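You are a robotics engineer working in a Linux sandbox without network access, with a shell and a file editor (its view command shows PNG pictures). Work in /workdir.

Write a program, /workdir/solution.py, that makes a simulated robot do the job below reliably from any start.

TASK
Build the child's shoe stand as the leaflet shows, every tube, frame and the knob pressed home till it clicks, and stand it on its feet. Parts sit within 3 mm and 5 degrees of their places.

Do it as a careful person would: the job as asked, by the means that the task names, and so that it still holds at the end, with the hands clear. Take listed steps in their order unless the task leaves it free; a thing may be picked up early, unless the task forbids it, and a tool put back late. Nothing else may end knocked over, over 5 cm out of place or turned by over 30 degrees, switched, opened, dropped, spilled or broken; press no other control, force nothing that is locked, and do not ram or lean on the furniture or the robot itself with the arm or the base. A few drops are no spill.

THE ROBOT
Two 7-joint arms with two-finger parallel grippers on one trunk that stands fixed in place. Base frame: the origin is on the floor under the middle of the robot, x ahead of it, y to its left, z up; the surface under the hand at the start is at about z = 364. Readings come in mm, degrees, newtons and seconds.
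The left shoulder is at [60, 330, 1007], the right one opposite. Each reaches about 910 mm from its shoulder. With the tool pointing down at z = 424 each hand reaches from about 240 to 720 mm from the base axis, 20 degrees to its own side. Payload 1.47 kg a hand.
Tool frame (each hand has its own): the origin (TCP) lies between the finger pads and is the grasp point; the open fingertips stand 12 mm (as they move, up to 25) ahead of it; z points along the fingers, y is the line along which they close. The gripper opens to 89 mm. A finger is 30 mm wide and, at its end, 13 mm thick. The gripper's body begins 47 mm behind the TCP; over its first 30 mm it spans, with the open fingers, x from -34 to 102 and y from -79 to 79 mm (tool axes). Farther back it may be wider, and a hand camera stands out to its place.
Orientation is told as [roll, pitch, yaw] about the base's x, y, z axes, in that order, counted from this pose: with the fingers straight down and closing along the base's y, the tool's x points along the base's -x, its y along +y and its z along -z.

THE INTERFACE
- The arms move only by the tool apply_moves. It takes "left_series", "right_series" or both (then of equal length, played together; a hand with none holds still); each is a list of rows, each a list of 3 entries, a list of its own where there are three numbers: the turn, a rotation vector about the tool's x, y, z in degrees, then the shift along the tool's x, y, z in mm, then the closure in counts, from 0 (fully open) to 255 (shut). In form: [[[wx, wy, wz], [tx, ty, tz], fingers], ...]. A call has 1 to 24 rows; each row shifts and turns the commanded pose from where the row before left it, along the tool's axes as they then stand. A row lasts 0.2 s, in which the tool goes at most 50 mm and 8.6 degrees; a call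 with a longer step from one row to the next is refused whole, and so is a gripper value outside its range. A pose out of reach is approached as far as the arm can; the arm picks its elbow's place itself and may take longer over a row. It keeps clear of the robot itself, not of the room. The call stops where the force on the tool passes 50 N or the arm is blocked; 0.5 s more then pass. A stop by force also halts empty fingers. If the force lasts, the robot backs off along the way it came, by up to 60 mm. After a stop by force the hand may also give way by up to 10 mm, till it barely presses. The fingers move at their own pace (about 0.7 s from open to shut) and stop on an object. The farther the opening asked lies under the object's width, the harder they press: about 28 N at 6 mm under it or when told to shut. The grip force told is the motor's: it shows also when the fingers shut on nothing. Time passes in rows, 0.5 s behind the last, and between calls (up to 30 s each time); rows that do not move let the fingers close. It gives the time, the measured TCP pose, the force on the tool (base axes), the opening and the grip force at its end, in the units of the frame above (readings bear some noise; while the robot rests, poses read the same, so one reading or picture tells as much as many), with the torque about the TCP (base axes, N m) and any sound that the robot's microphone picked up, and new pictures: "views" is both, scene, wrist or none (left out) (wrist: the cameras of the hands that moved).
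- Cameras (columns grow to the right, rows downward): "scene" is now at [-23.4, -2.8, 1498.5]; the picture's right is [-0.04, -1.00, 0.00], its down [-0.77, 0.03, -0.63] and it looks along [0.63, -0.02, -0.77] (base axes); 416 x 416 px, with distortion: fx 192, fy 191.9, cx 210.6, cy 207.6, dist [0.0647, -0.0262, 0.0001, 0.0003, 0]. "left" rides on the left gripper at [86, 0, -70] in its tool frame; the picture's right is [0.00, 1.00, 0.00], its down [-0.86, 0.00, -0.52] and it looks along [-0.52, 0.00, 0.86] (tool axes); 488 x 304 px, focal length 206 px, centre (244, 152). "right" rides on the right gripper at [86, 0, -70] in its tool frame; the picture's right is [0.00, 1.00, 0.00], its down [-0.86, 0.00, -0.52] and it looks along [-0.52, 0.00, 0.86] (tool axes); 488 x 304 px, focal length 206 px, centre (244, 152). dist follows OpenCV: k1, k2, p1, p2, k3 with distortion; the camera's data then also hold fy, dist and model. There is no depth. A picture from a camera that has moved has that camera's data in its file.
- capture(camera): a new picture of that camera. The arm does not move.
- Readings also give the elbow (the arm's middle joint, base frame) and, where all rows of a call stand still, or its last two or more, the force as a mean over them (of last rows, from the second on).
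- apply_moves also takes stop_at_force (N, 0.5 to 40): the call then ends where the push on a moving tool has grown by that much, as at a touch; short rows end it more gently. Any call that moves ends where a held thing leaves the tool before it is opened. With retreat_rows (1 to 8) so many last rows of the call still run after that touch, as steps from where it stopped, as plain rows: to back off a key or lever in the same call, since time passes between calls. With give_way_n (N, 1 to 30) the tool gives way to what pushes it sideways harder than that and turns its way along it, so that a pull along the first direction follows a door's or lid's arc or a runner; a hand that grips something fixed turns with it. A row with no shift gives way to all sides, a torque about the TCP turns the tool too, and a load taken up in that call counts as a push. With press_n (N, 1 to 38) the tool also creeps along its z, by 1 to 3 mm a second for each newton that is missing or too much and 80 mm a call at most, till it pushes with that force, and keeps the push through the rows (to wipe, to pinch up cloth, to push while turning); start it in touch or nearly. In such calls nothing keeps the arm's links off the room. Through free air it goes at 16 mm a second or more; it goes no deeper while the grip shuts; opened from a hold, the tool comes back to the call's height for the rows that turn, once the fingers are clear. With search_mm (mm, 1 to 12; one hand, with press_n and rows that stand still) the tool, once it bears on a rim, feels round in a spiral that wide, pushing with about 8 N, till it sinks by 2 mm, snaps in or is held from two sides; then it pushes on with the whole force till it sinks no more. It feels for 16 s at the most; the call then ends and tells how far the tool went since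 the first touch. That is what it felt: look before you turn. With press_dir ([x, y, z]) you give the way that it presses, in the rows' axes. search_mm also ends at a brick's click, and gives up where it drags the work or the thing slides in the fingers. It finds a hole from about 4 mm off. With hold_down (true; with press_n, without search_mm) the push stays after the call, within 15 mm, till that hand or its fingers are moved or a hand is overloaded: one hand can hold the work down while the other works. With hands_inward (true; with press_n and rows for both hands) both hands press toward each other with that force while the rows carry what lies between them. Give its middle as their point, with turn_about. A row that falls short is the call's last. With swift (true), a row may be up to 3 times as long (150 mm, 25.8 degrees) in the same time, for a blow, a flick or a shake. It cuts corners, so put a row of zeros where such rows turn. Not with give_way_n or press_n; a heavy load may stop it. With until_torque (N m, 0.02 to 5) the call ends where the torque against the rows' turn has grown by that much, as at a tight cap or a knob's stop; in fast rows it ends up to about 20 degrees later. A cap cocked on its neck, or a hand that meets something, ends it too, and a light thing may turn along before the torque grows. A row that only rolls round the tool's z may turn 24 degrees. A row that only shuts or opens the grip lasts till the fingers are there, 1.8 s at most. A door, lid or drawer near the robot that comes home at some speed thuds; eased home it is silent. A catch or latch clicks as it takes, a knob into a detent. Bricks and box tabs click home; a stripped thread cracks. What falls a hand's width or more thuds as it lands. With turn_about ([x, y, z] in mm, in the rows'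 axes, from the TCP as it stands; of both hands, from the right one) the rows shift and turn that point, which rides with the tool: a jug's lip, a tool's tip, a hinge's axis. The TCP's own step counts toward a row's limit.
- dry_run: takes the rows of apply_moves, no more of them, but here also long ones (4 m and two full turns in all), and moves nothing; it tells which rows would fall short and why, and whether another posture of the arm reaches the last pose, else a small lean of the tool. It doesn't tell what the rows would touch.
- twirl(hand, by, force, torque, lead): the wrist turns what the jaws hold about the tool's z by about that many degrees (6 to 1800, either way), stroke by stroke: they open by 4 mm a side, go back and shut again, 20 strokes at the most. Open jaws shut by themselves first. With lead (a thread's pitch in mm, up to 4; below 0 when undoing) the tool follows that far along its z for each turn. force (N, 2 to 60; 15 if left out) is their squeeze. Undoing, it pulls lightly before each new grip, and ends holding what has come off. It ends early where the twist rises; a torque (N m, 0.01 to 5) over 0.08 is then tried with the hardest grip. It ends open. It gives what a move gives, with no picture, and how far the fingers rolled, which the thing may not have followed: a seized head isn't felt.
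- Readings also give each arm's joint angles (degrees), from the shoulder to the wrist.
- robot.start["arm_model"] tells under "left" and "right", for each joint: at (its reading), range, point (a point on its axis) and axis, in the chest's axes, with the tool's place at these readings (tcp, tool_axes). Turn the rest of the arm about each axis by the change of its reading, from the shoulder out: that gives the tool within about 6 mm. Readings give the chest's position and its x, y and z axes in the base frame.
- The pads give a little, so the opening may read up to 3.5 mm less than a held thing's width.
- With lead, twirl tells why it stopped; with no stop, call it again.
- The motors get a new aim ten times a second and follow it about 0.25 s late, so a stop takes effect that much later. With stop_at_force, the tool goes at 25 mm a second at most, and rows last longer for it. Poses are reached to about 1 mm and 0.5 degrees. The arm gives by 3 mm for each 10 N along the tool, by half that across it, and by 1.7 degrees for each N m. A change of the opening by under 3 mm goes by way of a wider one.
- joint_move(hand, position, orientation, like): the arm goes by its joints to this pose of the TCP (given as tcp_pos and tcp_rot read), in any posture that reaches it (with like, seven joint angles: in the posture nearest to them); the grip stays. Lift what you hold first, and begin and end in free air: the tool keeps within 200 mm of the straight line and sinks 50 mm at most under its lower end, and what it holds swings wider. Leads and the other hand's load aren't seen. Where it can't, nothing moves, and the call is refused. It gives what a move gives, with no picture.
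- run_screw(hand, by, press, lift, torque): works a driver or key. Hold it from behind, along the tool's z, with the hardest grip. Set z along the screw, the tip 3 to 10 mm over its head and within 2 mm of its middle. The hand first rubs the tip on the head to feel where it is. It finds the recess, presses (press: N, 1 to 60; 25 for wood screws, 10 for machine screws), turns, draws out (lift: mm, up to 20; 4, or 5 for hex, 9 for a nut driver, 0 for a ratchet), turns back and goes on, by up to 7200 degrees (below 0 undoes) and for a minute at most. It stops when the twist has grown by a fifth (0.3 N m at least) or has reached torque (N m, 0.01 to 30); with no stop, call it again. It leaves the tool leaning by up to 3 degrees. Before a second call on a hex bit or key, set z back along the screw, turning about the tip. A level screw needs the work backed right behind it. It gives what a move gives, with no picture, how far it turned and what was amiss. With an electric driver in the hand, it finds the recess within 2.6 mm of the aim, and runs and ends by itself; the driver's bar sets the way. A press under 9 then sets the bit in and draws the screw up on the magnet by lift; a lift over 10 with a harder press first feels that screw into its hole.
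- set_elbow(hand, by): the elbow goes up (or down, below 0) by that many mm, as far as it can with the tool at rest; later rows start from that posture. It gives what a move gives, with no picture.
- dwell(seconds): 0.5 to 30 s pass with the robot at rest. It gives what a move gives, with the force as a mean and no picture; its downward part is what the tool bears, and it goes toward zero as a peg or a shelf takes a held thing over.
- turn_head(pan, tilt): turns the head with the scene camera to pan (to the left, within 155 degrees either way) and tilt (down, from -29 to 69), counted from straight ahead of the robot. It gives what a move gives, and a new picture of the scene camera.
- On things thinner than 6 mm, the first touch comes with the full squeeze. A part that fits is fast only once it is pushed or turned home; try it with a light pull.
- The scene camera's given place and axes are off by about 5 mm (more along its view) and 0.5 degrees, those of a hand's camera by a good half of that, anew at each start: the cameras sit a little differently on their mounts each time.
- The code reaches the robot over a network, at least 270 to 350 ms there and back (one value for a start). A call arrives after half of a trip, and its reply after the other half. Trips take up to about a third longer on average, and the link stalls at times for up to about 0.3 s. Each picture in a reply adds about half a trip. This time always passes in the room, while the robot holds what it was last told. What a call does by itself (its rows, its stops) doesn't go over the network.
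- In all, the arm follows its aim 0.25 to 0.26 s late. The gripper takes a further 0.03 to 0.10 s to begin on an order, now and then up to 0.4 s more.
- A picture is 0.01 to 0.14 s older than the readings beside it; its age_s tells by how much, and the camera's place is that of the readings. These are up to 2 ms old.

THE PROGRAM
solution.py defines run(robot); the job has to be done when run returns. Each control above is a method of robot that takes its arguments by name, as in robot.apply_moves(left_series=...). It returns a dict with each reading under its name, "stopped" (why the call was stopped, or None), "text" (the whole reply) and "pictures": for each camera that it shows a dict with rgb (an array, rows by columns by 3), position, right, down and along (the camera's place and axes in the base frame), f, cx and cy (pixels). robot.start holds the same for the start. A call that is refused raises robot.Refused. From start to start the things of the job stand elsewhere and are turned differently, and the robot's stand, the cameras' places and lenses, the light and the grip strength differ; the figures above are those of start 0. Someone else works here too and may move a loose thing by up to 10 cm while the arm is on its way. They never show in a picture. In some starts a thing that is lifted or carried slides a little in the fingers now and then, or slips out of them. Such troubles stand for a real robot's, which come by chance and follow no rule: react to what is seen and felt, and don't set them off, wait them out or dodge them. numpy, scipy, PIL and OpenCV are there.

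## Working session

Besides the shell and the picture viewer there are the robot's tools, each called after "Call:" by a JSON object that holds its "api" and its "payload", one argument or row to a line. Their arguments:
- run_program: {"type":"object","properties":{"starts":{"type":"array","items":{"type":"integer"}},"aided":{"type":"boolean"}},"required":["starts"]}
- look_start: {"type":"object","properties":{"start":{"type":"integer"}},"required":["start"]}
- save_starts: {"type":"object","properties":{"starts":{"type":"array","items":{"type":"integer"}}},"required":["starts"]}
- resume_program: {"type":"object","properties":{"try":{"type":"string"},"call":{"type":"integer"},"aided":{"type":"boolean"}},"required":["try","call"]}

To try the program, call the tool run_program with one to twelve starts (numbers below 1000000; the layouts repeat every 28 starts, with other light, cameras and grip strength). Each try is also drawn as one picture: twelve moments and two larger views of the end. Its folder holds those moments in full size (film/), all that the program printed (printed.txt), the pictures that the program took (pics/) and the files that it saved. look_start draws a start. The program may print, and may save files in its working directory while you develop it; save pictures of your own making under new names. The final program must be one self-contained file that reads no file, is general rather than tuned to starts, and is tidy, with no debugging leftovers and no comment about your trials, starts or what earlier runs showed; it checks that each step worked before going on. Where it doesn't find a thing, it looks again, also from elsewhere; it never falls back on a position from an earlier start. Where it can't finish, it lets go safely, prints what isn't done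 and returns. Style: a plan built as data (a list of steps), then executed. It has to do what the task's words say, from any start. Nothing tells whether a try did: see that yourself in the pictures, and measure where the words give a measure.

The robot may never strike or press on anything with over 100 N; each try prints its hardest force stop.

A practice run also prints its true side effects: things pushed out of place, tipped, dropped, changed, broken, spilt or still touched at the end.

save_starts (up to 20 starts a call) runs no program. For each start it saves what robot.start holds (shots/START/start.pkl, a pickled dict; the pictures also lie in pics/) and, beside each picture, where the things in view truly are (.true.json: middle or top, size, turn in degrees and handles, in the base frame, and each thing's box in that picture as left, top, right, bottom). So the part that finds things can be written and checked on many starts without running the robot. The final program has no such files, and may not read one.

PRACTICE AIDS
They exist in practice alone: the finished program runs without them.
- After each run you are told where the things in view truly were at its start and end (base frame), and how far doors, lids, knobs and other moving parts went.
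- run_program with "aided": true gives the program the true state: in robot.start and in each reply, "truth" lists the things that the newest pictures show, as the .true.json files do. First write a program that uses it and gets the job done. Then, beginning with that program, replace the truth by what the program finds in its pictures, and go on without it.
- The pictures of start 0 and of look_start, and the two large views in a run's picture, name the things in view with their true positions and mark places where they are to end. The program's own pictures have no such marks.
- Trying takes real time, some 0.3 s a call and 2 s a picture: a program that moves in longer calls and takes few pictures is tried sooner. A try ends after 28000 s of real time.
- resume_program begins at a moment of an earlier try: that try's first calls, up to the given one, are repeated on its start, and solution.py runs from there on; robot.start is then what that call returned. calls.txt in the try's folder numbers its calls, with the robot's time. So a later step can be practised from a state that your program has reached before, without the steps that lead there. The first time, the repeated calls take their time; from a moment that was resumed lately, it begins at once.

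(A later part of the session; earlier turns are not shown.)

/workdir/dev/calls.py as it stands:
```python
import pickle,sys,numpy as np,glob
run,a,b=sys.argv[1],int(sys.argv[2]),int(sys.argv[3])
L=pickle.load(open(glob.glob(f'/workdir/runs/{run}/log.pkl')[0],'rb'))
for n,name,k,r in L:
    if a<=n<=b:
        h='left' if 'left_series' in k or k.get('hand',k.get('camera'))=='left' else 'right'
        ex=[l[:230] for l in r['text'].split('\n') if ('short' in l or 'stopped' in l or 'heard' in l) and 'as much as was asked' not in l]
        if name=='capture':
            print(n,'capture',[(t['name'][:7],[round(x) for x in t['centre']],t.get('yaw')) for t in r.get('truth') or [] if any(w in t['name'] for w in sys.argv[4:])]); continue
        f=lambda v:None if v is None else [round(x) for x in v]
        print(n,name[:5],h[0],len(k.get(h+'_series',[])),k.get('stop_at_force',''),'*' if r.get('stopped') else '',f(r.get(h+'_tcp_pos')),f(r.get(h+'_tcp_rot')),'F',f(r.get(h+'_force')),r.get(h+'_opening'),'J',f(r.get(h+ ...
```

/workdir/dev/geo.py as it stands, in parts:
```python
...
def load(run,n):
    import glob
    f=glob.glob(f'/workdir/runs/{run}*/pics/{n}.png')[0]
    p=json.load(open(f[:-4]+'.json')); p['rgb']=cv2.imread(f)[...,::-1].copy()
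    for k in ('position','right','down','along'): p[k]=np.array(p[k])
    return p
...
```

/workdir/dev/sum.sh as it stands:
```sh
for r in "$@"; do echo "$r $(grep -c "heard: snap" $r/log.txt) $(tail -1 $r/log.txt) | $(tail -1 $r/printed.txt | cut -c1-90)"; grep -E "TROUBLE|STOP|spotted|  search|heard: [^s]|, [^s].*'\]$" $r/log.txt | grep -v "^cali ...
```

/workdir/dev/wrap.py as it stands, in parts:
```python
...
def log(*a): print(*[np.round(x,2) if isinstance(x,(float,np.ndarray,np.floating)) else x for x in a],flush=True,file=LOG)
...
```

Call:
{"api": "run_program", "payload": {
  "starts": [297,300,303,289,294,307,302,282,283,284,285,287],
  "aided": true
}}

```text
start 297: the program ran to its end; ended at 513 s after 241 calls; force stops 0; side effects: none; picture: runs/012_start297/film.png
truly, at the start (base frame, mm): blue side frame middle [722.0, 105.0, 750.0], turned -94.0 degrees; shelf tube middle [699.0, 298.0, 815.0], turned -97.0 degrees; shelf tube middle [705.0, 344.0, 815.0], turned -97.0 degrees; shelf tube middle [710.0, 391.0, 815.0], turned -97.0 degrees; shelf tube middle [716.0, 438.0, 815.0], turned -97.0 degrees; handrail tube middle [722.0, 484.0, 815.0], turned -97.0 degrees; white middle frame middle [887.0, 334.0, 755.0], turned -94.0 degrees; shelf tube middle [710.0, -81.0, 815.0], turned -90.0 degrees; shelf tube middle [710.0, -128.0, 815.0], turned -90.0 degrees; shelf tube middle [710.0, -175.0, 815.0], turned -90.0 degrees; shelf tube middle [710.0, -222.0, 815.0], turned -90.0 degrees; handrail tube middle [710.0, -269.0, 815.0], turned -90.0 degrees; red side frame middle [852.0, -145.0, 755.0], turned -94.0 degrees; hanging knob middle [664.0, -81.0, 782.0], turned 155.0 degrees
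truly, at the end (base frame, mm): blue side frame middle [621.0, 98.0, 865.0], turned 77.0 degrees; shelf tube middle [690.0, 50.0, 785.0], turned -89.0 degrees; shelf tube middle [689.0, 146.0, 785.0], turned -89.0 degrees; shelf tube middle [690.0, 50.0, 900.0], turned -89.0 degrees; shelf tube middle [689.0, 146.0, 900.0], turned -89.0 degrees; handrail tube middle [690.0, 99.0, 975.0], turned -89.0 degrees; white middle frame middle [763.0, 99.0, 865.0], turned 67.0 degrees; shelf tube middle [835.0, 148.0, 785.0], turned -90.0 degrees; shelf tube middle [835.0, 148.0, 900.0], turned -90.0 degrees; shelf tube middle [836.0, 52.0, 900.0], turned -90.0 degrees; handrail tube middle [836.0, 100.0, 975.0], turned -90.0 degrees; red side frame middle [908.0, 100.0, 865.0], turned -50.0 degrees; parts board middle [680.0, 395.0, 753.0], turned -97.0 degrees
solution.py:1485: UserWarning: Gimbal lock detected. Setting third angle to zero since it is not possible to uniquely determine all angles.
  if not self.see_stand():
The shoe stand is built and stands on its feet.

start 300: the program ran to its end; ended at 16 s after 12 calls; force stops 0; side effects: none; picture: runs/012_start300/film.png
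truly, at the start (base frame, mm): blue side frame middle [655.0, 101.0, 750.0], turned -89.0 degrees; shelf tube middle [648.0, 276.0, 815.0], turned -90.0 degrees; handrail tube middle [649.0, 464.0, 815.0], turned -90.0 degrees; white middle frame middle [784.0, 482.0, 755.0], turned -92.0 degrees; shelf tube middle [671.0, -124.0, 815.0], turned -91.0 degrees; shelf tube middle [670.0, -171.0, 815.0], turned -91.0 degrees; shelf tube middle [670.0, -218.0, 815.0], turned -91.0 degrees; handrail tube middle [670.0, -265.0, 815.0], turned -91.0 degrees; red side frame middle [808.0, -135.0, 755.0], turned -89.0 degrees
truly, at the end (base frame, mm): blue side frame middle [655.0, 101.0, 750.0], turned -89.0 degrees; shelf tube middle [648.0, 276.0, 815.0], turned -90.0 degrees; handrail tube middle [649.0, 464.0, 815.0], turned -90.0 degrees; white middle frame middle [784.0, 482.0, 755.0], turned -92.0 degrees; shelf tube middle [671.0, -77.0, 815.0], turned -91.0 degrees; shelf tube middle [671.0, -124.0, 815.0], turned -91.0 degrees; shelf tube middle [670.0, -171.0, 815.0], turned -91.0 degrees; shelf tube middle [670.0, -218.0, 815.0], turned -91.0 degrees; handrail tube middle [670.0, -265.0, 815.0], turned -91.0 degrees; red side frame middle [808.0, -135.0, 755.0], turned -89.0 degrees; hanging knob middle [603.0, -143.0, 782.0], turned -24.0 degrees; parts board middle [619.0, 370.0, 753.0], turned -90.0 degrees
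Stopped: turn_head was refused: no such method. Not done: find the parts; lay the blue frame in front; press a lower shelf tube into the blue frame; press the other lower shelf tube into the blue frame; press an upper shelf tube into the blue frame; press the other upper shelf tube into the blue frame; press a handrail tube into the blue frame; press the white frame on; press a lower shelf tube into the white frame; press the other lower shelf tube into the white frame; press an upper shelf tube into the white frame; press the other upper shelf tube into the white frame; press a handrail tube into the white frame; press the red frame on; press the knob on; stand it on its feet.

start 303: the program ran to its end; ended at 509 s after 257 calls; force stops 0; side effects: none; picture: runs/012_start303/film.png
truly, at the start (base frame, mm): blue side frame middle [660.0, -95.0, 750.0], turned -90.0 degrees; shelf tube middle [628.0, 83.0, 815.0], turned -106.0 degrees; shelf tube middle [641.0, 129.0, 815.0], turned -106.0 degrees; shelf tube middle [653.0, 174.0, 815.0], turned -106.0 degrees; shelf tube middle [666.0, 219.0, 815.0], turned -106.0 degrees; handrail tube middle [679.0, 264.0, 815.0], turned -106.0 degrees; white middle frame middle [840.0, 244.0, 755.0], turned 83.0 degrees; shelf tube middle [678.0, -274.0, 815.0], turned -92.0 degrees; shelf tube middle [676.0, -321.0, 815.0], turned -92.0 degrees; shelf tube middle [674.0, -368.0, 815.0], turned -92.0 degrees; shelf tube middle [673.0, -415.0, 815.0], turned -92.0 degrees; handrail tube middle [671.0, -462.0, 815.0], turned -92.0 degrees; red side frame middle [808.0, -335.0, 755.0], turned -90.0 degrees; hanging knob middle [604.0, -339.0, 782.0], turned -90.0 degrees
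truly, at the end (base frame, mm): blue side frame middle [569.0, -69.0, 865.0], turned 76.0 degrees; shelf tube middle [637.0, -117.0, 785.0], turned -90.0 degrees; shelf tube middle [637.0, -21.0, 785.0], turned -90.0 degrees; shelf tube middle [637.0, -117.0, 900.0], turned -90.0 degrees; shelf tube middle [637.0, -21.0, 900.0], turned -90.0 degrees; handrail tube middle [637.0, -69.0, 975.0], turned -90.0 degrees; white middle frame middle [710.0, -69.0, 865.0], turned -67.0 degrees; shelf tube middle [783.0, -21.0, 785.0], turned -90.0 degrees; shelf tube middle [783.0, -117.0, 785.0], turned -90.0 degrees; shelf tube middle [783.0, -21.0, 900.0], turned -90.0 degrees; shelf tube middle [783.0, -117.0, 900.0], turned -90.0 degrees; handrail tube middle [783.0, -69.0, 975.0], turned -90.0 degrees; red side frame middle [856.0, -69.0, 865.0], turned 16.0 degrees; hanging knob middle [874.0, -69.0, 975.0], turned -90.0 degrees; parts board middle [645.0, -366.0, 753.0], turned -92.0 degrees
solution.py:1485: UserWarning: Gimbal lock detected. Setting third angle to zero since it is not possible to uniquely determine all angles.
  if not self.see_stand():
The shoe stand is built and stands on its feet.

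start 289: the program ran to its end; ended at 521 s after 257 calls; force stops 0; side effects: none; picture: runs/012_start289/film.png
truly, at the start (base frame, mm): blue side frame middle [691.0, -96.0, 750.0], turned -88.0 degrees; shelf tube middle [658.0, 83.0, 815.0], turned -91.0 degrees; shelf tube middle [659.0, 130.0, 815.0], turned -91.0 degrees; shelf tube middle [660.0, 177.0, 815.0], turned -91.0 degrees; shelf tube middle [661.0, 224.0, 815.0], turned -91.0 degrees; handrail tube middle [662.0, 271.0, 815.0], turned -91.0 degrees; white middle frame middle [830.0, 150.0, 755.0], turned -88.0 degrees; shelf tube middle [673.0, -270.0, 815.0], turned -92.0 degrees; shelf tube middle [671.0, -317.0, 815.0], turned -92.0 degrees; shelf tube middle [669.0, -364.0, 815.0], turned -92.0 degrees; shelf tube middle [668.0, -411.0, 815.0], turned -92.0 degrees; handrail tube middle [666.0, -458.0, 815.0], turned -92.0 degrees; red side frame middle [847.0, -330.0, 755.0], turned -88.0 degrees; hanging knob middle [621.0, -302.0, 782.0], turned -141.0 degrees; parts board middle [640.0, -363.0, 753.0], turned -92.0 degrees
truly, at the end (base frame, mm): blue side frame middle [568.0, -54.0, 865.0], turned 139.0 degrees; shelf tube middle [636.0, -102.0, 785.0], turned -90.0 degrees; shelf tube middle [635.0, -6.0, 785.0], turned -90.0 degrees; shelf tube middle [636.0, -102.0, 900.0], turned -90.0 degrees; shelf tube middle [635.0, -6.0, 900.0], turned -90.0 degrees; handrail tube middle [636.0, -54.0, 975.0], turned -90.0 degrees; white middle frame middle [709.0, -54.0, 865.0], turned 129.0 degrees; shelf tube middle [782.0, -5.0, 785.0], turned -90.0 degrees; shelf tube middle [782.0, -101.0, 785.0], turned -90.0 degrees; shelf tube middle [782.0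, -5.0, 900.0], turned -90.0 degrees; handrail tube middle [782.0, -53.0, 975.0], turned -90.0 degrees; red side frame middle [855.0, -53.0, 865.0], turned -101.0 degrees; hanging knob middle [873.0, -53.0, 975.0], turned -90.0 degrees; parts board middle [639.0, -363.0, 753.0], turned -92.0 degrees
solution.py:1485: UserWarning: Gimbal lock detected. Setting third angle to zero since it is not possible to uniquely determine all angles.
  if not self.see_stand():
The shoe stand is built and stands on its feet.

start 294: the program ran to its end; ended at 541 s after 269 calls; force stops 0; side effects: none; picture: runs/012_start294/film.png
truly, at the start (base frame, mm): blue side frame middle [681.0, -8.0, 750.0], turned 176.0 degrees; shelf tube middle [664.0, 198.0, 815.0], turned -89.0 degrees; shelf tube middle [663.0, 245.0, 815.0], turned -89.0 degrees; shelf tube middle [662.0, 292.0, 815.0], turned -89.0 degrees; shelf tube middle [660.0, 339.0, 815.0], turned -89.0 degrees; handrail tube middle [659.0, 386.0, 815.0], turned -89.0 degrees; white middle frame middle [859.0, 272.0, 755.0], turned 89.0 degrees; shelf tube middle [671.0, -194.0, 815.0], turned -87.0 degrees; shelf tube middle [673.0, -241.0, 815.0], turned -87.0 degrees; shelf tube middle [675.0, -288.0, 815.0], turned -87.0 degrees; shelf tube middle [678.0, -335.0, 815.0], turned -87.0 degrees; handrail tube middle [680.0, -382.0, 815.0], turned -87.0 degrees; red side frame middle [823.0, -270.0, 755.0], turned 92.0 degrees; hanging knob middle [598.0, -202.0, 782.0], turned -22.0 degrees
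truly, at the end (base frame, mm): blue side frame middle [569.0, -2.0, 865.0], turned 76.0 degrees; shelf tube middle [637.0, -50.0, 785.0], turned -90.0 degrees; shelf tube middle [637.0, 46.0, 785.0], turned -90.0 degrees; shelf tube middle [637.0, -49.0, 900.0], turned -90.0 degrees; shelf tube middle [637.0, 47.0, 900.0], turned -90.0 degrees; handrail tube middle [637.0, -1.0, 975.0], turned -90.0 degrees; white middle frame middle [710.0, -1.0, 865.0], turned 65.0 degrees; shelf tube middle [783.0, 47.0, 785.0], turned -90.0 degrees; shelf tube middle [784.0, 47.0, 900.0], turned -90.0 degrees; shelf tube middle [784.0, -49.0, 900.0], turned -90.0 degrees; handrail tube middle [784.0, -1.0, 975.0], turned -90.0 degrees; red side frame middle [856.0, -1.0, 865.0], turned -35.0 degrees; parts board middle [632.0, 291.0, 753.0], turned -89.0 degrees; parts board middle [645.0, -290.0, 753.0], turned -87.0 degrees
solution.py:1485: UserWarning: Gimbal lock detected. Setting third angle to zero since it is not possible to uniquely determine all angles.
  if not self.see_stand():
The shoe stand is built and stands on its feet.

start 307: the program ran to its end; ended at 509 s after 243 calls; force stops 0; side effects: none; picture: runs/012_start307/film.png
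truly, at the start (base frame, mm): blue side frame middle [705.0, -78.0, 750.0], turned -88.0 degrees; shelf tube middle [660.0, 97.0, 815.0], turned -88.0 degrees; shelf tube middle [658.0, 144.0, 815.0], turned -88.0 degrees; shelf tube middle [656.0, 191.0, 815.0], turned -88.0 degrees; shelf tube middle [655.0, 238.0, 815.0], turned -88.0 degrees; handrail tube middle [653.0, 285.0, 815.0], turned -88.0 degrees; white middle frame middle [846.0, 167.0, 755.0], turned -88.0 degrees; shelf tube middle [663.0, -275.0, 815.0], turned -88.0 degrees; shelf tube middle [664.0, -322.0, 815.0], turned -88.0 degrees; shelf tube middle [665.0, -368.0, 815.0], turned -88.0 degrees; shelf tube middle [666.0, -415.0, 815.0], turned -88.0 degrees; handrail tube middle [668.0, -462.0, 815.0], turned -88.0 degrees; red side frame middle [859.0, -313.0, 755.0], turned -88.0 degrees; hanging knob middle [620.0, -452.0, 782.0], turned -12.0 degrees
truly, at the end (base frame, mm): blue side frame middle [572.0, -48.0, 865.0], turned -79.0 degrees; shelf tube middle [640.0, -96.0, 785.0], turned -90.0 degrees; shelf tube middle [640.0, 0.0, 785.0], turned -90.0 degrees; shelf tube middle [640.0, -97.0, 900.0], turned -90.0 degrees; shelf tube middle [640.0, -1.0, 900.0], turned -90.0 degrees; handrail tube middle [640.0, -49.0, 975.0], turned -90.0 degrees; white middle frame middle [713.0, -49.0, 865.0], turned -75.0 degrees; shelf tube middle [786.0, -97.0, 785.0], turned -90.0 degrees; handrail tube middle [786.0, -49.0, 975.0], turned -90.0 degrees; red side frame middle [859.0, -49.0, 865.0], turned 70.0 degrees; parts board middle [635.0, -369.0, 753.0], turned -88.0 degrees
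solution.py:1485: UserWarning: Gimbal lock detected. Setting third angle to zero since it is not possible to uniquely determine all angles.
  if not self.see_stand():
The shoe stand is built and stands on its feet.

start 302: the program ran to its end; ended at 515 s after 255 calls; force stops 0; side effects: none; picture: runs/012_start302/film.png
truly, at the start (base frame, mm): blue side frame middle [676.0, -3.0, 750.0], turned -80.0 degrees; shelf tube middle [638.0, 185.0, 815.0], turned -99.0 degrees; shelf tube middle [645.0, 231.0, 815.0], turned -99.0 degrees; shelf tube middle [653.0, 278.0, 815.0], turned -99.0 degrees; shelf tube middle [660.0, 324.0, 815.0], turned -99.0 degrees; handrail tube middle [667.0, 371.0, 815.0], turned -99.0 degrees; white middle frame middle [823.0, 301.0, 755.0], turned 88.0 degrees; shelf tube middle [669.0, -190.0, 815.0], turned -82.0 degrees; shelf tube middle [675.0, -237.0, 815.0], turned -82.0 degrees; shelf tube middle [681.0, -283.0, 815.0], turned -82.0 degrees; shelf tube middle [688.0, -330.0, 815.0], turned -82.0 degrees; handrail tube middle [694.0, -376.0, 815.0], turned -82.0 degrees; red side frame middle [870.0, -341.0, 755.0], turned 82.0 degrees; hanging knob middle [611.0, -329.0, 782.0], turned -12.0 degrees
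truly, at the end (base frame, mm): blue side frame middle [558.0, -9.0, 865.0], turned -73.0 degrees; shelf tube middle [627.0, -56.0, 785.0], turned -90.0 degrees; shelf tube middle [626.0, 40.0, 785.0], turned -90.0 degrees; shelf tube middle [627.0, -56.0, 900.0], turned -90.0 degrees; shelf tube middle [626.0, 40.0, 900.0], turned -90.0 degrees; handrail tube middle [627.0, -8.0, 975.0], turned -90.0 degrees; white middle frame middle [700.0, -8.0, 865.0], turned 35.0 degrees; shelf tube middle [772.0, 40.0, 785.0], turned -90.0 degrees; shelf tube middle [773.0, 40.0, 900.0], turned -90.0 degrees; shelf tube middle [773.0, -56.0, 900.0], turned -90.0 degrees; handrail tube middle [773.0, -8.0, 975.0], turned -90.0 degrees; red side frame middle [845.0, -7.0, 865.0], turned 24.0 degrees; parts board middle [623.0, 282.0, 753.0], turned -99.0 degrees; parts board middle [651.0, -286.0, 753.0], turned -82.0 degrees
solution.py:1485: UserWarning: Gimbal lock detected. Setting third angle to zero since it is not possible to uniquely determine all angles.
  if not self.see_stand():
The shoe stand is built and stands on its feet.

start 282: the program ran to its end; ended at 511 s after 263 calls; force stops 0; side effects: none; picture: runs/012_start282/film.png
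truly, at the start (base frame, mm): blue side frame middle [695.0, -86.0, 750.0], turned -91.0 degrees; shelf tube middle [639.0, 90.0, 815.0], turned -85.0 degrees; shelf tube middle [635.0, 136.0, 815.0], turned -85.0 degrees; shelf tube middle [632.0, 183.0, 815.0], turned -85.0 degrees; shelf tube middle [628.0, 230.0, 815.0], turned -85.0 degrees; handrail tube middle [624.0, 277.0, 815.0], turned -85.0 degrees; white middle frame middle [848.0, 151.0, 755.0], turned -91.0 degrees; shelf tube middle [654.0, -268.0, 815.0], turned -85.0 degrees; shelf tube middle [658.0, -315.0, 815.0], turned -85.0 degrees; shelf tube middle [662.0, -362.0, 815.0], turned -85.0 degrees; shelf tube middle [665.0, -408.0, 815.0], turned -85.0 degrees; handrail tube middle [669.0, -455.0, 815.0], turned -85.0 degrees; red side frame middle [837.0, -329.0, 755.0], turned -91.0 degrees; hanging knob middle [617.0, -301.0, 782.0], turned 140.0 degrees
truly, at the end (base frame, mm): blue side frame middle [564.0, -61.0, 865.0], turned 137.0 degrees; shelf tube middle [632.0, -109.0, 785.0], turned -90.0 degrees; shelf tube middle [632.0, -13.0, 785.0], turned -90.0 degrees; shelf tube middle [632.0, -109.0, 900.0], turned -90.0 degrees; shelf tube middle [632.0, -13.0, 900.0], turned -90.0 degrees; handrail tube middle [632.0, -61.0, 975.0], turned -90.0 degrees; white middle frame middle [705.0, -61.0, 865.0], turned -108.0 degrees; shelf tube middle [778.0, -12.0, 785.0], turned -90.0 degrees; shelf tube middle [778.0, -108.0, 785.0], turned -90.0 degrees; shelf tube middle [778.0, -12.0, 900.0], turned -90.0 degrees; shelf tube middle [778.0, -108.0, 900.0], turned -90.0 degrees; handrail tube middle [778.0, -61.0, 975.0], turned -90.0 degrees; red side frame middle [851.0, -60.0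, 865.0], turned 102.0 degrees; hanging knob middle [869.0, -60.0, 975.0], turned 90.0 degrees; parts board middle [632.0, -365.0, 753.0], turned -86.0 degrees
solution.py:1485: UserWarning: Gimbal lock detected. Setting third angle to zero since it is not possible to uniquely determine all angles.
  if not self.see_stand():
The shoe stand is built and stands on its feet.

start 283: the program ran to its end; ended at 504 s after 251 calls; force stops 0; side effects: none; picture: runs/012_start283/film.png
truly, at the start (base frame, mm): blue side frame middle [685.0, -9.0, 750.0], turned -3.0 degrees; shelf tube middle [626.0, 188.0, 815.0], turned -100.0 degrees; shelf tube middle [634.0, 234.0, 815.0], turned -100.0 degrees; shelf tube middle [643.0, 280.0, 815.0], turned -100.0 degrees; shelf tube middle [651.0, 326.0, 815.0], turned -100.0 degrees; handrail tube middle [660.0, 373.0, 815.0], turned -100.0 degrees; white middle frame middle [808.0, 245.0, 755.0], turned -90.0 degrees; shelf tube middle [669.0, -185.0, 815.0], turned -92.0 degrees; shelf tube middle [668.0, -232.0, 815.0], turned -92.0 degrees; shelf tube middle [666.0, -279.0, 815.0], turned -92.0 degrees; shelf tube middle [664.0, -326.0, 815.0], turned -92.0 degrees; handrail tube middle [662.0, -372.0, 815.0], turned -92.0 degrees; red side frame middle [857.0, -258.0, 755.0], turned -106.0 degrees; hanging knob middle [600.0, -192.0, 782.0], turned -137.0 degrees; parts board middle [636.0, -277.0, 753.0], turned -92.0 degrees
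truly, at the end (base frame, mm): blue side frame middle [559.0, 4.0, 865.0], turned -90.0 degrees; shelf tube middle [627.0, -44.0, 785.0], turned -90.0 degrees; shelf tube middle [627.0, 52.0, 785.0], turned -90.0 degrees; shelf tube middle [627.0, -44.0, 900.0], turned -90.0 degrees; shelf tube middle [627.0, 52.0, 900.0], turned -90.0 degrees; handrail tube middle [627.0, 4.0, 975.0], turned -90.0 degrees; white middle frame middle [700.0, 4.0, 865.0], turned 89.0 degrees; shelf tube middle [774.0, 52.0, 785.0], turned -90.0 degrees; shelf tube middle [774.0, -44.0, 785.0], turned -90.0 degrees; shelf tube middle [774.0, 52.0, 900.0], turned -90.0 degrees; shelf tube middle [774.0, -44.0, 900.0], turned -90.0 degrees; handrail tube middle [774.0, 4.0, 975.0], turned -90.0 degrees; red side frame middle [846.0, 4.0, 865.0], turned -89.0 degrees; parts board middle [613.0, 286.0, 753.0], turned -100.0 degrees; parts board middle [636.0, -278.0, 753.0], turned -92.0 degrees
solution.py:1485: UserWarning: Gimbal lock detected. Setting third angle to zero since it is not possible to uniquely determine all angles.
  if not self.see_stand():
The shoe stand is built and stands on its feet.

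start 284: the program ran to its end; ended at 508 s after 251 calls; force stops 0; side effects: none; picture: runs/012_start284/film.png
truly, at the start (base frame, mm): blue side frame middle [687.0, -67.0, 750.0], turned -88.0 degrees; shelf tube middle [675.0, 154.0, 815.0], turned -86.0 degrees; shelf tube middle [671.0, 201.0, 815.0], turned -86.0 degrees; shelf tube middle [668.0, 247.0, 815.0], turned -86.0 degrees; shelf tube middle [664.0, 294.0, 815.0], turned -86.0 degrees; handrail tube middle [661.0, 341.0, 815.0], turned -86.0 degrees; white middle frame middle [828.0, 178.0, 755.0], turned -88.0 degrees; shelf tube middle [663.0, -245.0, 815.0], turned -92.0 degrees; shelf tube middle [661.0, -292.0, 815.0], turned -92.0 degrees; shelf tube middle [660.0, -339.0, 815.0], turned -92.0 degrees; shelf tube middle [658.0, -386.0, 815.0], turned -92.0 degrees; handrail tube middle [657.0, -432.0, 815.0], turned -92.0 degrees; red side frame middle [842.0, -302.0, 755.0], turned -88.0 degrees; hanging knob middle [603.0, -432.0, 782.0], turned 146.0 degrees
truly, at the end (base frame, mm): blue side frame middle [565.0, -28.0, 865.0], turned 74.0 degrees; shelf tube middle [633.0, -76.0, 785.0], turned -90.0 degrees; shelf tube middle [633.0, 20.0, 785.0], turned -90.0 degrees; shelf tube middle [633.0, -76.0, 900.0], turned -90.0 degrees; shelf tube middle [633.0, 20.0, 900.0], turned -90.0 degrees; handrail tube middle [633.0, -28.0, 975.0], turned -90.0 degrees; white middle frame middle [706.0, -27.0, 865.0], turned -51.0 degrees; shelf tube middle [779.0, 21.0, 785.0], turned -90.0 degrees; shelf tube middle [779.0, -75.0, 785.0], turned -90.0 degrees; shelf tube middle [779.0, 21.0, 900.0], turned -90.0 degrees; shelf tube middle [779.0, -75.0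, 900.0], turned -90.0 degrees; handrail tube middle [779.0, -27.0, 975.0], turned -90.0 degrees; red side frame middle [852.0, -27.0, 865.0], turned -21.0 degrees; parts board middle [630.0, -338.0, 753.0], turned -92.0 degrees
solution.py:1485: UserWarning: Gimbal lock detected. Setting third angle to zero since it is not possible to uniquely determine all angles.
  if not self.see_stand():
The shoe stand is built and stands on its feet.

start 285: the program ran to its end; ended at 518 s after 241 calls; force stops 0; side effects: none; picture: runs/012_start285/film.png
truly, at the start (base frame, mm): blue side frame middle [675.0, -51.0, 750.0], turned -93.0 degrees; shelf tube middle [648.0, 134.0, 815.0], turned -84.0 degrees; shelf tube middle [643.0, 181.0, 815.0], turned -84.0 degrees; shelf tube middle [639.0, 228.0, 815.0], turned -84.0 degrees; shelf tube middle [634.0, 274.0, 815.0], turned -84.0 degrees; handrail tube middle [629.0, 321.0, 815.0], turned -84.0 degrees; white middle frame middle [835.0, 181.0, 755.0], turned -93.0 degrees; shelf tube middle [660.0, -231.0, 815.0], turned -90.0 degrees; shelf tube middle [660.0, -278.0, 815.0], turned -90.0 degrees; shelf tube middle [660.0, -325.0, 815.0], turned -90.0 degrees; shelf tube middle [660.0, -372.0, 815.0], turned -90.0 degrees; handrail tube middle [660.0, -419.0, 815.0], turned -90.0 degrees; red side frame middle [826.0, -342.0, 755.0], turned 71.0 degrees; hanging knob middle [597.0, -419.0, 782.0], turned 46.0 degrees; parts board middle [630.0, -325.0, 753.0], turned -90.0 degrees
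truly, at the end (base frame, mm): blue side frame middle [572.0, -22.0, 865.0], turned 75.0 degrees; shelf tube middle [640.0, -70.0, 785.0], turned -90.0 degrees; shelf tube middle [641.0, 26.0, 785.0], turned -90.0 degrees; shelf tube middle [640.0, -70.0, 900.0], turned -90.0 degrees; shelf tube middle [641.0, 26.0, 900.0], turned -90.0 degrees; handrail tube middle [641.0, -22.0, 975.0], turned -90.0 degrees; white middle frame middle [714.0, -23.0, 865.0], turned -26.0 degrees; shelf tube middle [787.0, 25.0, 785.0], turned -90.0 degrees; shelf tube middle [786.0, -71.0, 785.0], turned -90.0 degrees; shelf tube middle [787.0, 25.0, 900.0], turned -90.0 degrees; shelf tube middle [786.0, -71.0, 900.0], turned -90.0 degrees; handrail tube middle [787.0, -23.0, 975.0], turned -90.0 degrees; red side frame middle [859.0, -24.0, 865.0], turned -74.0 degrees; parts board middle [630.0, -325.0, 753.0], turned -90.0 degrees
solution.py:1485: UserWarning: Gimbal lock detected. Setting third angle to zero since it is not possible to uniquely determine all angles.
  if not self.see_stand():
The shoe stand is built and stands on its feet.

start 287: the program ran to its end; ended at 393 s after 184 calls; force stops 0; side effects: none; picture: runs/012_start287/film.png
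truly, at the start (base frame, mm): blue side frame middle [677.0, -9.0, 750.0], turned -87.0 degrees; shelf tube middle [622.0, 177.0, 815.0], turned -96.0 degrees; shelf tube middle [626.0, 223.0, 815.0], turned -96.0 degrees; shelf tube middle [631.0, 270.0, 815.0], turned -96.0 degrees; shelf tube middle [636.0, 317.0, 815.0], turned -96.0 degrees; handrail tube middle [641.0, 364.0, 815.0], turned -96.0 degrees; white middle frame middle [817.0, 309.0, 755.0], turned 102.0 degrees; shelf tube middle [660.0, -181.0, 815.0], turned -90.0 degrees; shelf tube middle [660.0, -228.0, 815.0], turned -90.0 degrees; shelf tube middle [660.0, -275.0, 815.0], turned -90.0 degrees; shelf tube middle [660.0, -322.0, 815.0], turned -90.0 degrees; handrail tube middle [660.0, -369.0, 815.0], turned -90.0 degrees; red side frame middle [840.0, -350.0, 755.0], turned -96.0 degrees; hanging knob middle [606.0, -272.0, 782.0], turned -4.0 degrees
truly, at the end (base frame, mm): blue side frame middle [648.0, -4.0, 750.0], turned -180.0 degrees; shelf tube middle [728.0, -51.0, 818.0], turned -162.0 degrees; shelf tube middle [728.0, 45.0, 818.0], turned -143.0 degrees; shelf tube middle [613.0, -52.0, 818.0], turned -154.0 degrees; shelf tube middle [613.0, 44.0, 818.0], turned -147.0 degrees; handrail tube middle [-51.0, 178.0, 55.0], turned -97.0 degrees; white middle frame middle [648.0, -4.0, 891.0], turned -180.0 degrees; shelf tube middle [728.0, 45.0, 964.0], turned -30.0 degrees; shelf tube middle [728.0, -51.0, 964.0], turned -37.0 degrees; shelf tube middle [613.0, 44.0, 964.0], turned -25.0 degrees; shelf tube middle [613.0, -52.0, 964.0], turned -63.0 degrees; handrail tube middle [538.0, -4.0, 818.0], turned -84.0 degrees; red side frame middle [840.0, -350.0, 755.0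], turned -96.0 degrees; hanging knob middle [606.0, -272.0, 782.0], turned -4.0 degrees; parts board middle [601.0, 274.0, 753.0], turned -96.0 degrees; parts board middle [630.0, -275.0, 753.0], turned -90.0 degrees
Stopped: no tube is left within reach. Not done: press a handrail tube into the white frame; press the red frame on; press the knob on; stand it on its feet.
```

```bash
cd /workdir && bash dev/sum.sh runs/012*; cat runs/012_start300/log.txt; cat runs/012_start300/calls.txt | cut -c1-250; ls runs/012_start300 runs/012_start300/pics; python - <<'E'
import pickle
L=pickle.load(open('runs/012_start300/log.pkl','rb'))
for n,name,k,r in L[:3]: print(n,name,k,r['text'][:1500])
E
```

```text
runs/012_start282 13 end 263 784 | The shoe stand is built and stands on its feet.
runs/012_start283 13 end 251 744 | The shoe stand is built and stands on its feet.
      TROUBLE 30 the right arm did not get there (out of reach)
runs/012_start284 13 end 251 766 | The shoe stand is built and stands on its feet.
runs/012_start285 13 end 241 742 | The shoe stand is built and stands on its feet.
runs/012_start287 10 end 184 614 | Stopped: no tube is left within reach. Not done: press a handrail tube into the white fram
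         # 97 ['heard: thud']
      TROUBLE 98 a tube slipped from the fingers
      TROUBLE 183 no tube is left within reach
      TROUBLE 184 no tube is left within reach
      TROUBLE 184 no tube is left within reach
      TROUBLE 184 no tube is left within reach
runs/012_start289 13 end 257 795 | The shoe stand is built and stands on its feet.
runs/012_start294 13 end 269 849 | The shoe stand is built and stands on its feet.
runs/012_start297 13 end 241 810 | The shoe stand is built and stands on its feet.
runs/012_start300 0 end 12 16 | Stopped: turn_head was refused: no such method. Not done: find the parts; lay the blue fra
      TROUBLE 3 turn_head was refused: no such method
      TROUBLE 6 turn_head was refused: no such method
      TROUBLE 9 turn_head was refused: no such method
      TROUBLE 12 turn_head was refused: no such method
runs/012_start302 13 end 255 753 | The shoe stand is built and stands on its feet.
         spotted blue 420 0.93 [-48.5  -19.78   0.54]
runs/012_start303 13 end 257 809 | The shoe stand is built and stands on its feet.
         spotted knob 29 0.81 [ 66.81 -58.73  -0.  ]
runs/012_start307 13 end 243 820 | The shoe stand is built and stands on its feet.
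         spotted white 297 0.91 [-45.96 -46.37  -0.3 ]
== 0 find the parts call 0 t 0.0 0
TROUBLE 3 turn_head was refused: no such method
TROUBLE 6 turn_head was refused: no such method
TROUBLE 9 turn_head was refused: no such method
TROUBLE 12 turn_head was refused: no such method
end 12 16
1 3.5 s joint_move
2 7.4 s joint_move
3 8.9 s joint_move
4 10.0 s joint_move
5 11.6 s joint_move
6 12.7 s joint_move
7 14.1 s joint_move
8 15.2 s joint_move
runs/012_start300:
calls.txt
film
film.png
log.pkl
log.txt
pics
printed.txt
solution.py
state0.pkl

runs/012_start300/pics:
000_left.json
000_left.png
000_right.json
000_right.png
000_scene.json
000_scene.png
1 joint_move {'hand': 'left', 'position': [470.0, 480.0, 1100.0], 'orientation': [0.0, 19.99999999999999, -160.0], 'like': [-20.095231191904816, 0, 0, 100, 0, 70, 0]} clock: 3.5
left_tcp_pos: [470.6, 479.8, 1099.9]
left_tcp_rot: [-0.1, 20.0, -160.1]
left_force: [0.0, -0.9, -0.4]
left_ft_torque: [-0.04, -0.03, -0.02]
left_opening: 89.0
left_gripper_force: 0.1
left_joint angles: [-19.4, -23.7, -0.5, 124.8, -0.4, 58.9, 0.2]
left_elbow: [-5.7, 308.6, 1294.8]
right_tcp_pos: [493.0, -610.8, 1027.4]
right_tcp_rot: [0.0, 0.0, 0.0]
right_force: [-0.6, -0.7, 1.1]
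right_ft_torque: [0.0, -0.02, -0.01]
right_opening: 88.8
right_gripper_force: 0.1
right_joint angles: [-9.8, 8.0, -24.9, 98.1, 3.5, 74.6, 144.5]
right_elbow: [139.5, -367.1, 1292.5]
chest position: [-0.0, 0.0, 1007.0]
chest axes: [[1.0, 0.0, 0.0], [0.0, 1.0, 0.0], [0.0, 0.0, 1.0]]
2 joint_move {'hand': 'right', 'position': [470.0, -480.0, 1100.0], 'orientation': [0.0, 19.99999999999999, 160.0], 'like': [-20.095231191904816, 0, 0, 100, 0, 70, 0]} clock: 7.4
left_tcp_pos: [470.1, 480.1, 1100.4]
left_tcp_rot: [-0.1, 19.9, -160.0]
left_force: [0.3, -0.2, 0.0]
left_ft_torque: [0.02, 0.03, -0.01]
left_opening: 89.0
left_gripper_force: 0.0
left_joint angles: [-19.4, -23.7, -0.6, 124.9, -0.4, 58.9, 0.3]
left_elbow: [-5.7, 308.6, 1294.8]
right_tcp_pos: [470.2, -479.7, 1100.3]
right_tcp_rot: [0.0, 19.9, 160.1]
right_force: [0.3, 0.1, 0.2]
right_ft_torque: [0.0, -0.01, -0.01]
right_opening: 88.8
right_gripper_force: 0.1
right_joint angles: [-19.1, -23.7, -0.8, 124.8, -0.4, 59.0, 0.1]
right_elbow: [-4.8, -307.3, 1295.6]
chest position: [-0.1, 0.0, 1007.0]
chest axes: [[1.0, 0.0, 0.0001], [0.0, 1.0, 0.0], [-0.0001, 0.0, 1.0]]
4 joint_move {'hand': 'left', 'position': [470.0, 480.0, 1100.0], 'orientation': [0.0, 19.99999999999999, -160.0], 'like': [-20.095231191904816, 0, 0, 100, 0, 70, 0]} clock: 8.9
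left_tcp_pos: [470.2, 480.1, 1100.4]
left_tcp_rot: [-0.1, 19.9, -160.0]
left_force: [0.1, 0.7, -0.2]
left_ft_torque: [0.0, 0.03, 0.02]
left_opening: 89.0
left_gripper_force: 0.0
left_joint angles: [-19.4, -23.7, -0.6, 124.9, -0.4, 58.9, 0.3]
left_elbow: [-5.7, 308.6, 1294.8]
right_tcp_pos: [470.2, -479.9, 1100.5]
right_tcp_rot: [0.0, 19.9, 160.0]
right_force: [-0.4, -0.3, -0.4]
right_ft_torque: [-0.01, 0.03, 0.02]
right_opening: 88.8
right_gripper_force: 0.2
right_joint angles: [-19.1, -23.7, -0.8, 124.8, -0.4, 59.0, 0.2]
right_elbow: [-4.8, -307.3, 1295.6]
chest position: [-0.0, 0.0, 1007.0]
chest axes: [[1.0, 0.0, 0.0], [0.0, 1.0, 0.0], [0.0, 0.0, 1.0]]
```

```bash
cd /workdir && tail -50 runs/012_start287/log.txt | cut -c1-200
```

```text
  recover tube 0.0 [ 533.26   -1.73  919.69 -179.9   -24.9   -34.9 ]
   see right 173 1.0 [ 0.27 -0.97  0.02]
  took tube 18.2 [ 0.47  0.81  0.63 -0.04  0.    0.09]
   see blue 293 0.84 [-0.07 -0.73  0.02]
   # 114 ['heard: snap']
  press 10 [ 0.92 -0.59 -0.1 ] [0.3 0.3 0.7] 18.2 1
== 7 press the white frame on call 116 t 244.3 376
  review white 0.29 0.29 6.32
  review red 0.26 0.26 2.83
  review left 0.18 0.18 2.83
  review right 0.16 0.17 6.32
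  plan left [35.    0.13 29.55] 270.0 15.0 4 [645.05  -3.22 876.     0.    -0.   179.5 ]
   see white 526 0.95 [-0.37  0.36  0.11]
  took white 12.1 [-2.51  1.1  -0.3  -0.12 -0.1   0.08]
  in hand [-0.66 -0.15  0.99  0.1   0.17 -0.11] 350 0.66 12.1
  in hand [-0.17 -0.31  0.08 -0.01 -0.03  0.19] 351 0.66 12.1
   see blue 177 0.91 [-0.79  0.55  0.1 ]
   # 129 ['heard: snap']
  press 5 [ 0.9   0.04 -0.52] [-0.6 -0.7 -1.1] 12.1 1
   see white 462 0.92 [-1.09  0.33  0.03]
== 8 press a lower shelf tube into the white frame call 132 t 284.7 446
   see right 171 1.0 [-0.15  0.68 -0.03]
  took tube 12.8 [-0.   -0.12 -0.84  0.21  0.3  -0.02]
   see white 62 0.9 [-0.86 -0.49  0.04]
   # 145 ['heard: snap']
  press 10 [0.76 0.38 0.62] [ 1.  -0.9  1.6] 12.8 1
== 9 press the other lower shelf tube into the white frame call 147 t 315.8 495
   see right 163 1.0 [ 0.03 -0.67  0.08]
  took tube 12.8 [ 0.73  0.04 -0.79  0.19  0.1   0.23]
   see white 145 0.61 [ 0.16 -0.51 -0.04]
   # 158 ['heard: snap']
  press 10 [-0.27  0.75  0.08] [-0.5 -0.9  0. ] 12.8 1
== 10 press an upper shelf tube into the white frame call 160 t 341.1 536
   see right 164 1.0 [ 0.16 -0.04  0.01]
  took tube 12.9 [ 1.18  1.56 -0.74 -0.01  0.1   0.24]
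   see white 222 0.85 [ 0.59 -0.35  0.7 ]
   # 169 ['heard: snap']
  press 10 [-0.17 -0.04  0.27] [ 0.5 -1.1  1.3] 12.9 1
== 11 press the other upper shelf tube into the white frame call 171 t 364.2 570
   see right 148 1.0 [-0.02 -0.34  0.06]
  took tube 12.6 [-0.01  0.68 -1.18 -0.15 -0.1   0.11]
   see white 219 0.71 [-0.2   0.02  0.03]
   # 181 ['heard: snap']
  press 10 [ 0.06 -0.2   0.37] [0.1 0.  1.2] 12.6 1
== 12 press a handrail tube into the white frame call 183 t 389.1 610
TROUBLE 183 no tube is left within reach
TROUBLE 184 no tube is left within reach
TROUBLE 184 no tube is left within reach
TROUBLE 184 no tube is left within reach
end 184 614
```

```bash
cd /workdir && python dev/calls.py 012_start287 88 102 handr; cat runs/012_start300/pics/000_scene.json; cat start0/pics/000_scene.json; python - <<'E'
import pickle,glob
for i in range(28):
    s=pickle.load(open(f'dev/shots/{i}/start.pkl','rb')) if glob.glob(f'dev/shots/{i}/start.pkl') else pickle.load(open(f'shots/{i}/start.pkl','rb'))
    p=s['pictures']['scene']
    print(i,s.get('head pan, tilt'),[round(x) for x in p['position']],[round(x,2) for x in p['along']],p['rgb'].shape,round(p['f']))
E
```

```text
88 apply l 12 10 * [612, 44, 877] [0, 25, 152] F [0, 1, 0] 12.7 J [-20, 33, 51, 111, -50, 29, 34] heard: snap
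89 apply l 1   [611, 44, 877] [0, 25, 153] F [0, 0, 0] 37.8 J [-20, 33, 51, 111, -50, 29, 34]
90 apply l 2   [612, 44, 922] [0, 25, 153] F [0, 0, 0] 37.8 J [-24, 29, 56, 110, -43, 34, 28]
91 apply l 11   [641, 364, 922] [0, 25, 174] F [1, -1, 0] 37.8 J [-64, 22, 62, 120, -30, 27, 10]
92 capture [('handrai', [641, 364, 815], -96.0), ('handrai', [660, -369, 815], -90.0)]
93 apply l 1   [640, 365, 922] [0, 25, 174] F [0, 0, 0] 37.8 J [-65, 21, 62, 121, -30, 27, 9]
94 apply l 10 4  [639, 365, 872] [0, 25, 174] F [0, 0, 0] 37.8 J [-56, 25, 52, 122, -37, 20, 15]
95 apply l 1   [639, 365, 873] [0, 25, 174] F [0, 0, 0] 18.1 J [-56, 25, 52, 122, -37, 20, 15]
96 apply l 4   [640, 365, 922] [0, 25, 174] F [1, 0, 0] 18.1 J [-65, 22, 63, 121, -30, 27, 10]
97 apply l 12   [534, -2, 921] [0, 25, 145] F [0, -1, 1] 0.0 J [-26, 21, 63, 121, -38, 28, 27] heard: thud
98 capture [('handrai', [-51, 178, 55], -97.0), ('handrai', [660, -369, 815], -90.0)]
99 capture [('handrai', [-51, 178, 55], -97.0), ('handrai', [660, -369, 815], -90.0)]
100 apply l 1   [534, -1, 921] [0, 25, 145] F [0, 0, 0] 53.6 J [-26, 21, 63, 121, -38, 28, 27]
101 apply l 2   [506, 18, 995] [0, 25, 145] F [-1, 1, 0] 53.6 J [-63, 14, 101, 124, -24, 36, 17]
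102 apply l 12   [470, 482, 1102] [0, 20, -160] F [0, 0, 1] 53.6 J [-126, 47, 130, 121, -46, 76, 34]
{"position": [-1029.7, 2157.9, 2202.1], "right": [-0.5779, -0.8161, 0.0], "down": [-0.6689, 0.4736, -0.573], "along": [0.4676, -0.3311, -0.8196], "f": 242.2, "cx": 210.6, "cy": 207.6, "fy": 242.0, "dist": [0.0647, -0.0262, 0.0001, 0.0003, 0], "model": "radial", "age_s": 0.05}{"position": [-23.4, -2.8, 1498.5], "right": [-0.0355, -0.9994, 0.0], "down": [-0.7726, 0.0274, -0.6343], "along": [0.6339, -0.0225, -0.7731], "f": 192.0, "cx": 210.6, "cy": 207.6, "fy": 191.9, "dist": [0.0647, -0.0262, 0.0001, 0.0003, 0], "model": "radial", "age_s": 0.027}0 [-2.0, 50.6] [-23, -3, 1498] [np.float64(0.63), np.float64(-0.02), np.float64(-0.77)] (416, 416, 3) 192
1 [6.0, 38.9] [-14, 9, 1516] [np.float64(0.77), np.float64(0.08), np.float64(-0.63)] (416, 416, 3) 181
2 [-7.2, 36.9] [-13, -11, 1519] [np.float64(0.79), np.float64(-0.1), np.float64(-0.6)] (416, 416, 3) 208
3 [-2.5, 44.3] [-18, -4, 1508] [np.float64(0.72), np.float64(-0.03), np.float64(-0.7)] (416, 416, 3) 189
4 [-6.9, 50.5] [-24, -10, 1499] [np.float64(0.63), np.float64(-0.08), np.float64(-0.77)] (416, 416, 3) 182
5 [1.2, 34.4] [-11, 2, 1523] [np.float64(0.82), np.float64(0.02), np.float64(-0.57)] (416, 416, 3) 178
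6 [-4.2, 54.0] [-27, -6, 1494] [np.float64(0.59), np.float64(-0.04), np.float64(-0.81)] (416, 416, 3) 186
7 [-2.3, 51.8] [-25, -3, 1497] [np.float64(0.62), np.float64(-0.02), np.float64(-0.79)] (416, 416, 3) 206
8 [4.0, 56.5] [-30, 5, 1491] [np.float64(0.55), np.float64(0.04), np.float64(-0.83)] (416, 416, 3) 179
9 [-4.9, 45.6] [-19, -7, 1506] [np.float64(0.7), np.float64(-0.06), np.float64(-0.71)] (416, 416, 3) 199
10 [0.1, 36.7] [-12, 0, 1519] [np.float64(0.8), np.float64(0.0), np.float64(-0.6)] (416, 416, 3) 176
11 [2.7, 48.1] [-21, 4, 1502] [np.float64(0.67), np.float64(0.03), np.float64(-0.74)] (416, 416, 3) 196
12 [0.7, 51.5] [-24, 1, 1497] [np.float64(0.62), np.float64(0.01), np.float64(-0.78)] (416, 416, 3) 182
13 [-0.8, 33.2] [-10, -1, 1525] [np.float64(0.84), np.float64(-0.01), np.float64(-0.55)] (416, 416, 3) 181
14 [-1.8, 55.6] [-29, -2, 1492] [np.float64(0.56), np.float64(-0.02), np.float64(-0.83)] (416, 416, 3) 207
15 [2.8, 38.9] [-14, 4, 1516] [np.float64(0.78), np.float64(0.04), np.float64(-0.63)] (416, 416, 3) 195
16 [-1.0, 52.2] [-25, -1, 1496] [np.float64(0.61), np.float64(-0.01), np.float64(-0.79)] (416, 416, 3) 212
17 [-0.5, 45.9] [-19, -1, 1505] [np.float64(0.7), np.float64(-0.01), np.float64(-0.72)] (416, 416, 3) 201
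18 [-1.8, 53.7] [-26, -2, 1494] [np.float64(0.59), np.float64(-0.02), np.float64(-0.81)] (416, 416, 3) 195
19 [-2.1, 38.8] [-14, -3, 1516] [np.float64(0.78), np.float64(-0.03), np.float64(-0.63)] (416, 416, 3) 194
20 [7.0, 58.1] [-32, 8, 1489] [np.float64(0.52), np.float64(0.06), np.float64(-0.85)] (416, 416, 3) 180
21 [-3.5, 43.8] [-17, -5, 1508] [np.float64(0.72), np.float64(-0.04), np.float64(-0.69)] (416, 416, 3) 184
22 [3.6, 44.0] [-18, 5, 1508] [np.float64(0.72), np.float64(0.05), np.float64(-0.69)] (416, 416, 3) 198
23 [-10.6, 54.9] [-29, -14, 1493] [np.float64(0.57), np.float64(-0.11), np.float64(-0.82)] (416, 416, 3) 184
24 [7.6, 52.3] [-26, 10, 1496] [np.float64(0.61), np.float64(0.08), np.float64(-0.79)] (416, 416, 3) 180
25 [-0.4, 56.4] [-29, 0, 1491] [np.float64(0.55), np.float64(-0.0), np.float64(-0.83)] (416, 416, 3) 213
26 [-3.1, 32.2] [-10, -5, 1526] [np.float64(0.85), np.float64(-0.05), np.float64(-0.53)] (416, 416, 3) 177
27 [-5.2, 52.5] [-26, -7, 1496] [np.float64(0.61), np.float64(-0.06), np.float64(-0.79)] (416, 416, 3) 177
```

View /workdir/runs/012_start300/pics/000_scene.png

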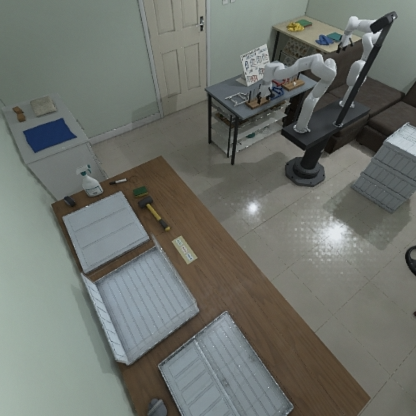

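Call:
{"api": "save_starts", "payload": {
  "starts": [400,401,402,403,404,405,406,407,408,409,410,411,412,413,414,415,416,417,418,419]
}}

```text
shots/400: start.pkl, pics/000_scene.true.json, pics/000_right.true.json, pics/000_left.true.json
shots/401: start.pkl, pics/000_scene.true.json, pics/000_right.true.json, pics/000_left.true.json
shots/402: start.pkl, pics/000_scene.true.json, pics/000_right.true.json, pics/000_left.true.json
shots/403: start.pkl, pics/000_scene.true.json, pics/000_right.true.json, pics/000_left.true.json
shots/404: start.pkl, pics/000_scene.true.json, pics/000_right.true.json, pics/000_left.true.json
shots/405: start.pkl, pics/000_scene.true.json, pics/000_right.true.json, pics/000_left.true.json
shots/406: start.pkl, pics/000_scene.true.json, pics/000_right.true.json, pics/000_left.true.json
shots/407: start.pkl, pics/000_scene.true.json, pics/000_right.true.json, pics/000_left.true.json
shots/408: start.pkl, pics/000_scene.true.json, pics/000_right.true.json, pics/000_left.true.json
shots/409: start.pkl, pics/000_scene.true.json, pics/000_right.true.json, pics/000_left.true.json
shots/410: start.pkl, pics/000_scene.true.json, pics/000_right.true.json, pics/000_left.true.json
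shots/411: start.pkl, pics/000_scene.true.json, pics/000_right.true.json, pics/000_left.true.json
shots/412: start.pkl, pics/000_scene.true.json, pics/000_right.true.json, pics/000_left.true.json
shots/413: start.pkl, pics/000_scene.true.json, pics/000_right.true.json, pics/000_left.true.json
shots/414: start.pkl, pics/000_scene.true.json, pics/000_right.true.json, pics/000_left.true.json
shots/415: start.pkl, pics/000_scene.true.json, pics/000_right.true.json, pics/000_left.true.json
shots/416: start.pkl, pics/000_scene.true.json, pics/000_right.true.json, pics/000_left.true.json
shots/417: start.pkl, pics/000_scene.true.json, pics/000_right.true.json, pics/000_left.true.json
shots/418: start.pkl, pics/000_scene.true.json, pics/000_right.true.json, pics/000_left.true.json
shots/419: start.pkl, pics/000_scene.true.json, pics/000_right.true.json, pics/000_left.true.json
```

```bash
cd /workdir && python - <<'E'
import pickle
L=pickle.load(open('runs/012_start287/log.pkl','rb'))
for n,name,k,r in L:
    if n in (96,97):
        print(n,name,k); print('\n'.join(l for l in r['text'].split('\n') if not l.startswith(('right','chest','truth')))[:900]); print(r['stopped'])
E
sed -n 94,99p runs/012_start287/calls.txt; ls runs/012_start287/film
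```

```text
96 apply_moves {'left_series': [[[0.0, 0.0, 0.0], [5.322, -0.02, -11.31], 255], [[0.0, 0.0, 0.0], [5.322, -0.02, -11.31], 255], [[0.0, 0.0, 0.0], [5.322, -0.02, -11.31], 255], [[0.0, 0.0, 0.0], [5.322, -0.02, -11.31], 255]]}
clock: 205.4
left_tcp_pos: [639.7, 365.4, 922.1]
left_tcp_rot: [0.0, 25.1, 173.8]
left_force: [0.7, 0.5, 0.3]
left_ft_torque: [0.0, -0.03, 0.01]
left_opening: 18.1
left_gripper_force: 27.9
left_joint angles: [-65.2, 21.6, 62.8, 120.7, -29.9, 26.8, 9.7]
left_elbow: [159.2, 427.7, 1272.6]
left joints allow a turn about the tool's z of: [210.0, -190.0]
head pan, tilt: [-0.1, 45.0]
None
97 apply_moves {'left_series': [[[0.0, 0.0, 0.0], [0.0, 0.0, 0.0], 255], [[-1.2116, 0.0023, 2.6074], [-5.933, 37.581, -2.834], 255], [[-1.2116, 0.0023, 2.6074], [-4.215, 37.863, -2.037], 255], [[-1.2116, 0.0023, 2.6074], [-2.488, 38.05, -1.234], 255], [[-1.2116, 0.0023, 2.6074], [-0.754, 38.141, -0.428], 255], [[-1.2116, 0.0023, 2.6074], [0.982, 38.137, 0.378], 255], [[-1.2116, 0.0023, 2.6074], [2.716, 38.036, 1.184], 255], [[-1.2116, 0.0023, 2.6074], [4.443, 37.84, 1.987], 255], [[-1.2116, 0.0023, 2.6074], [6.158, 37.548, 2.784], 255], [[-1.2116, 0.0023, 2.6074], [7.859, 37.162, 3.574], 255], [[-1.2116, 0.0023, 2.6074], [9.539, 36.682, 4.356], 255], [[-0.0, 0.0, 0.0], [0.0, 0.0, 0.0], 255]]}
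clock: 208.8
left_tcp_pos: [533.6, -1.5, 921.2]
left_tcp_rot: [-0.1, 24.9, 145.1]
left_force: [0.3, -1.0, 1.3]
left_ft_torque: [0.04, 0.02, 0.01]
left_opening: 0.0
left_gripper_force: 23.2
left_joint angles: [-25.9, 20.9, 62.9, 120.8, -37.8, 28.5, 26.7]
left_elbow: [192.7, 343.0, 1273.8]
left joints allow a turn about the tool's z of: [220.0, -170.0]
head pan, tilt: [-0.1, 45.0]
heard: thud
None
94 202.1 s apply_moves
95 203.7 s apply_moves
96 205.4 s apply_moves
97 208.8 s apply_moves
98 209.2 s capture
99 209.9 s capture
00_0s.png
01_15s.png
02_55s.png
03_88s.png
04_108s.png
05_127s.png
06_164s.png
07_198s.png
08_236s.png
09_279s.png
10_349s.png
11_393s.png
```

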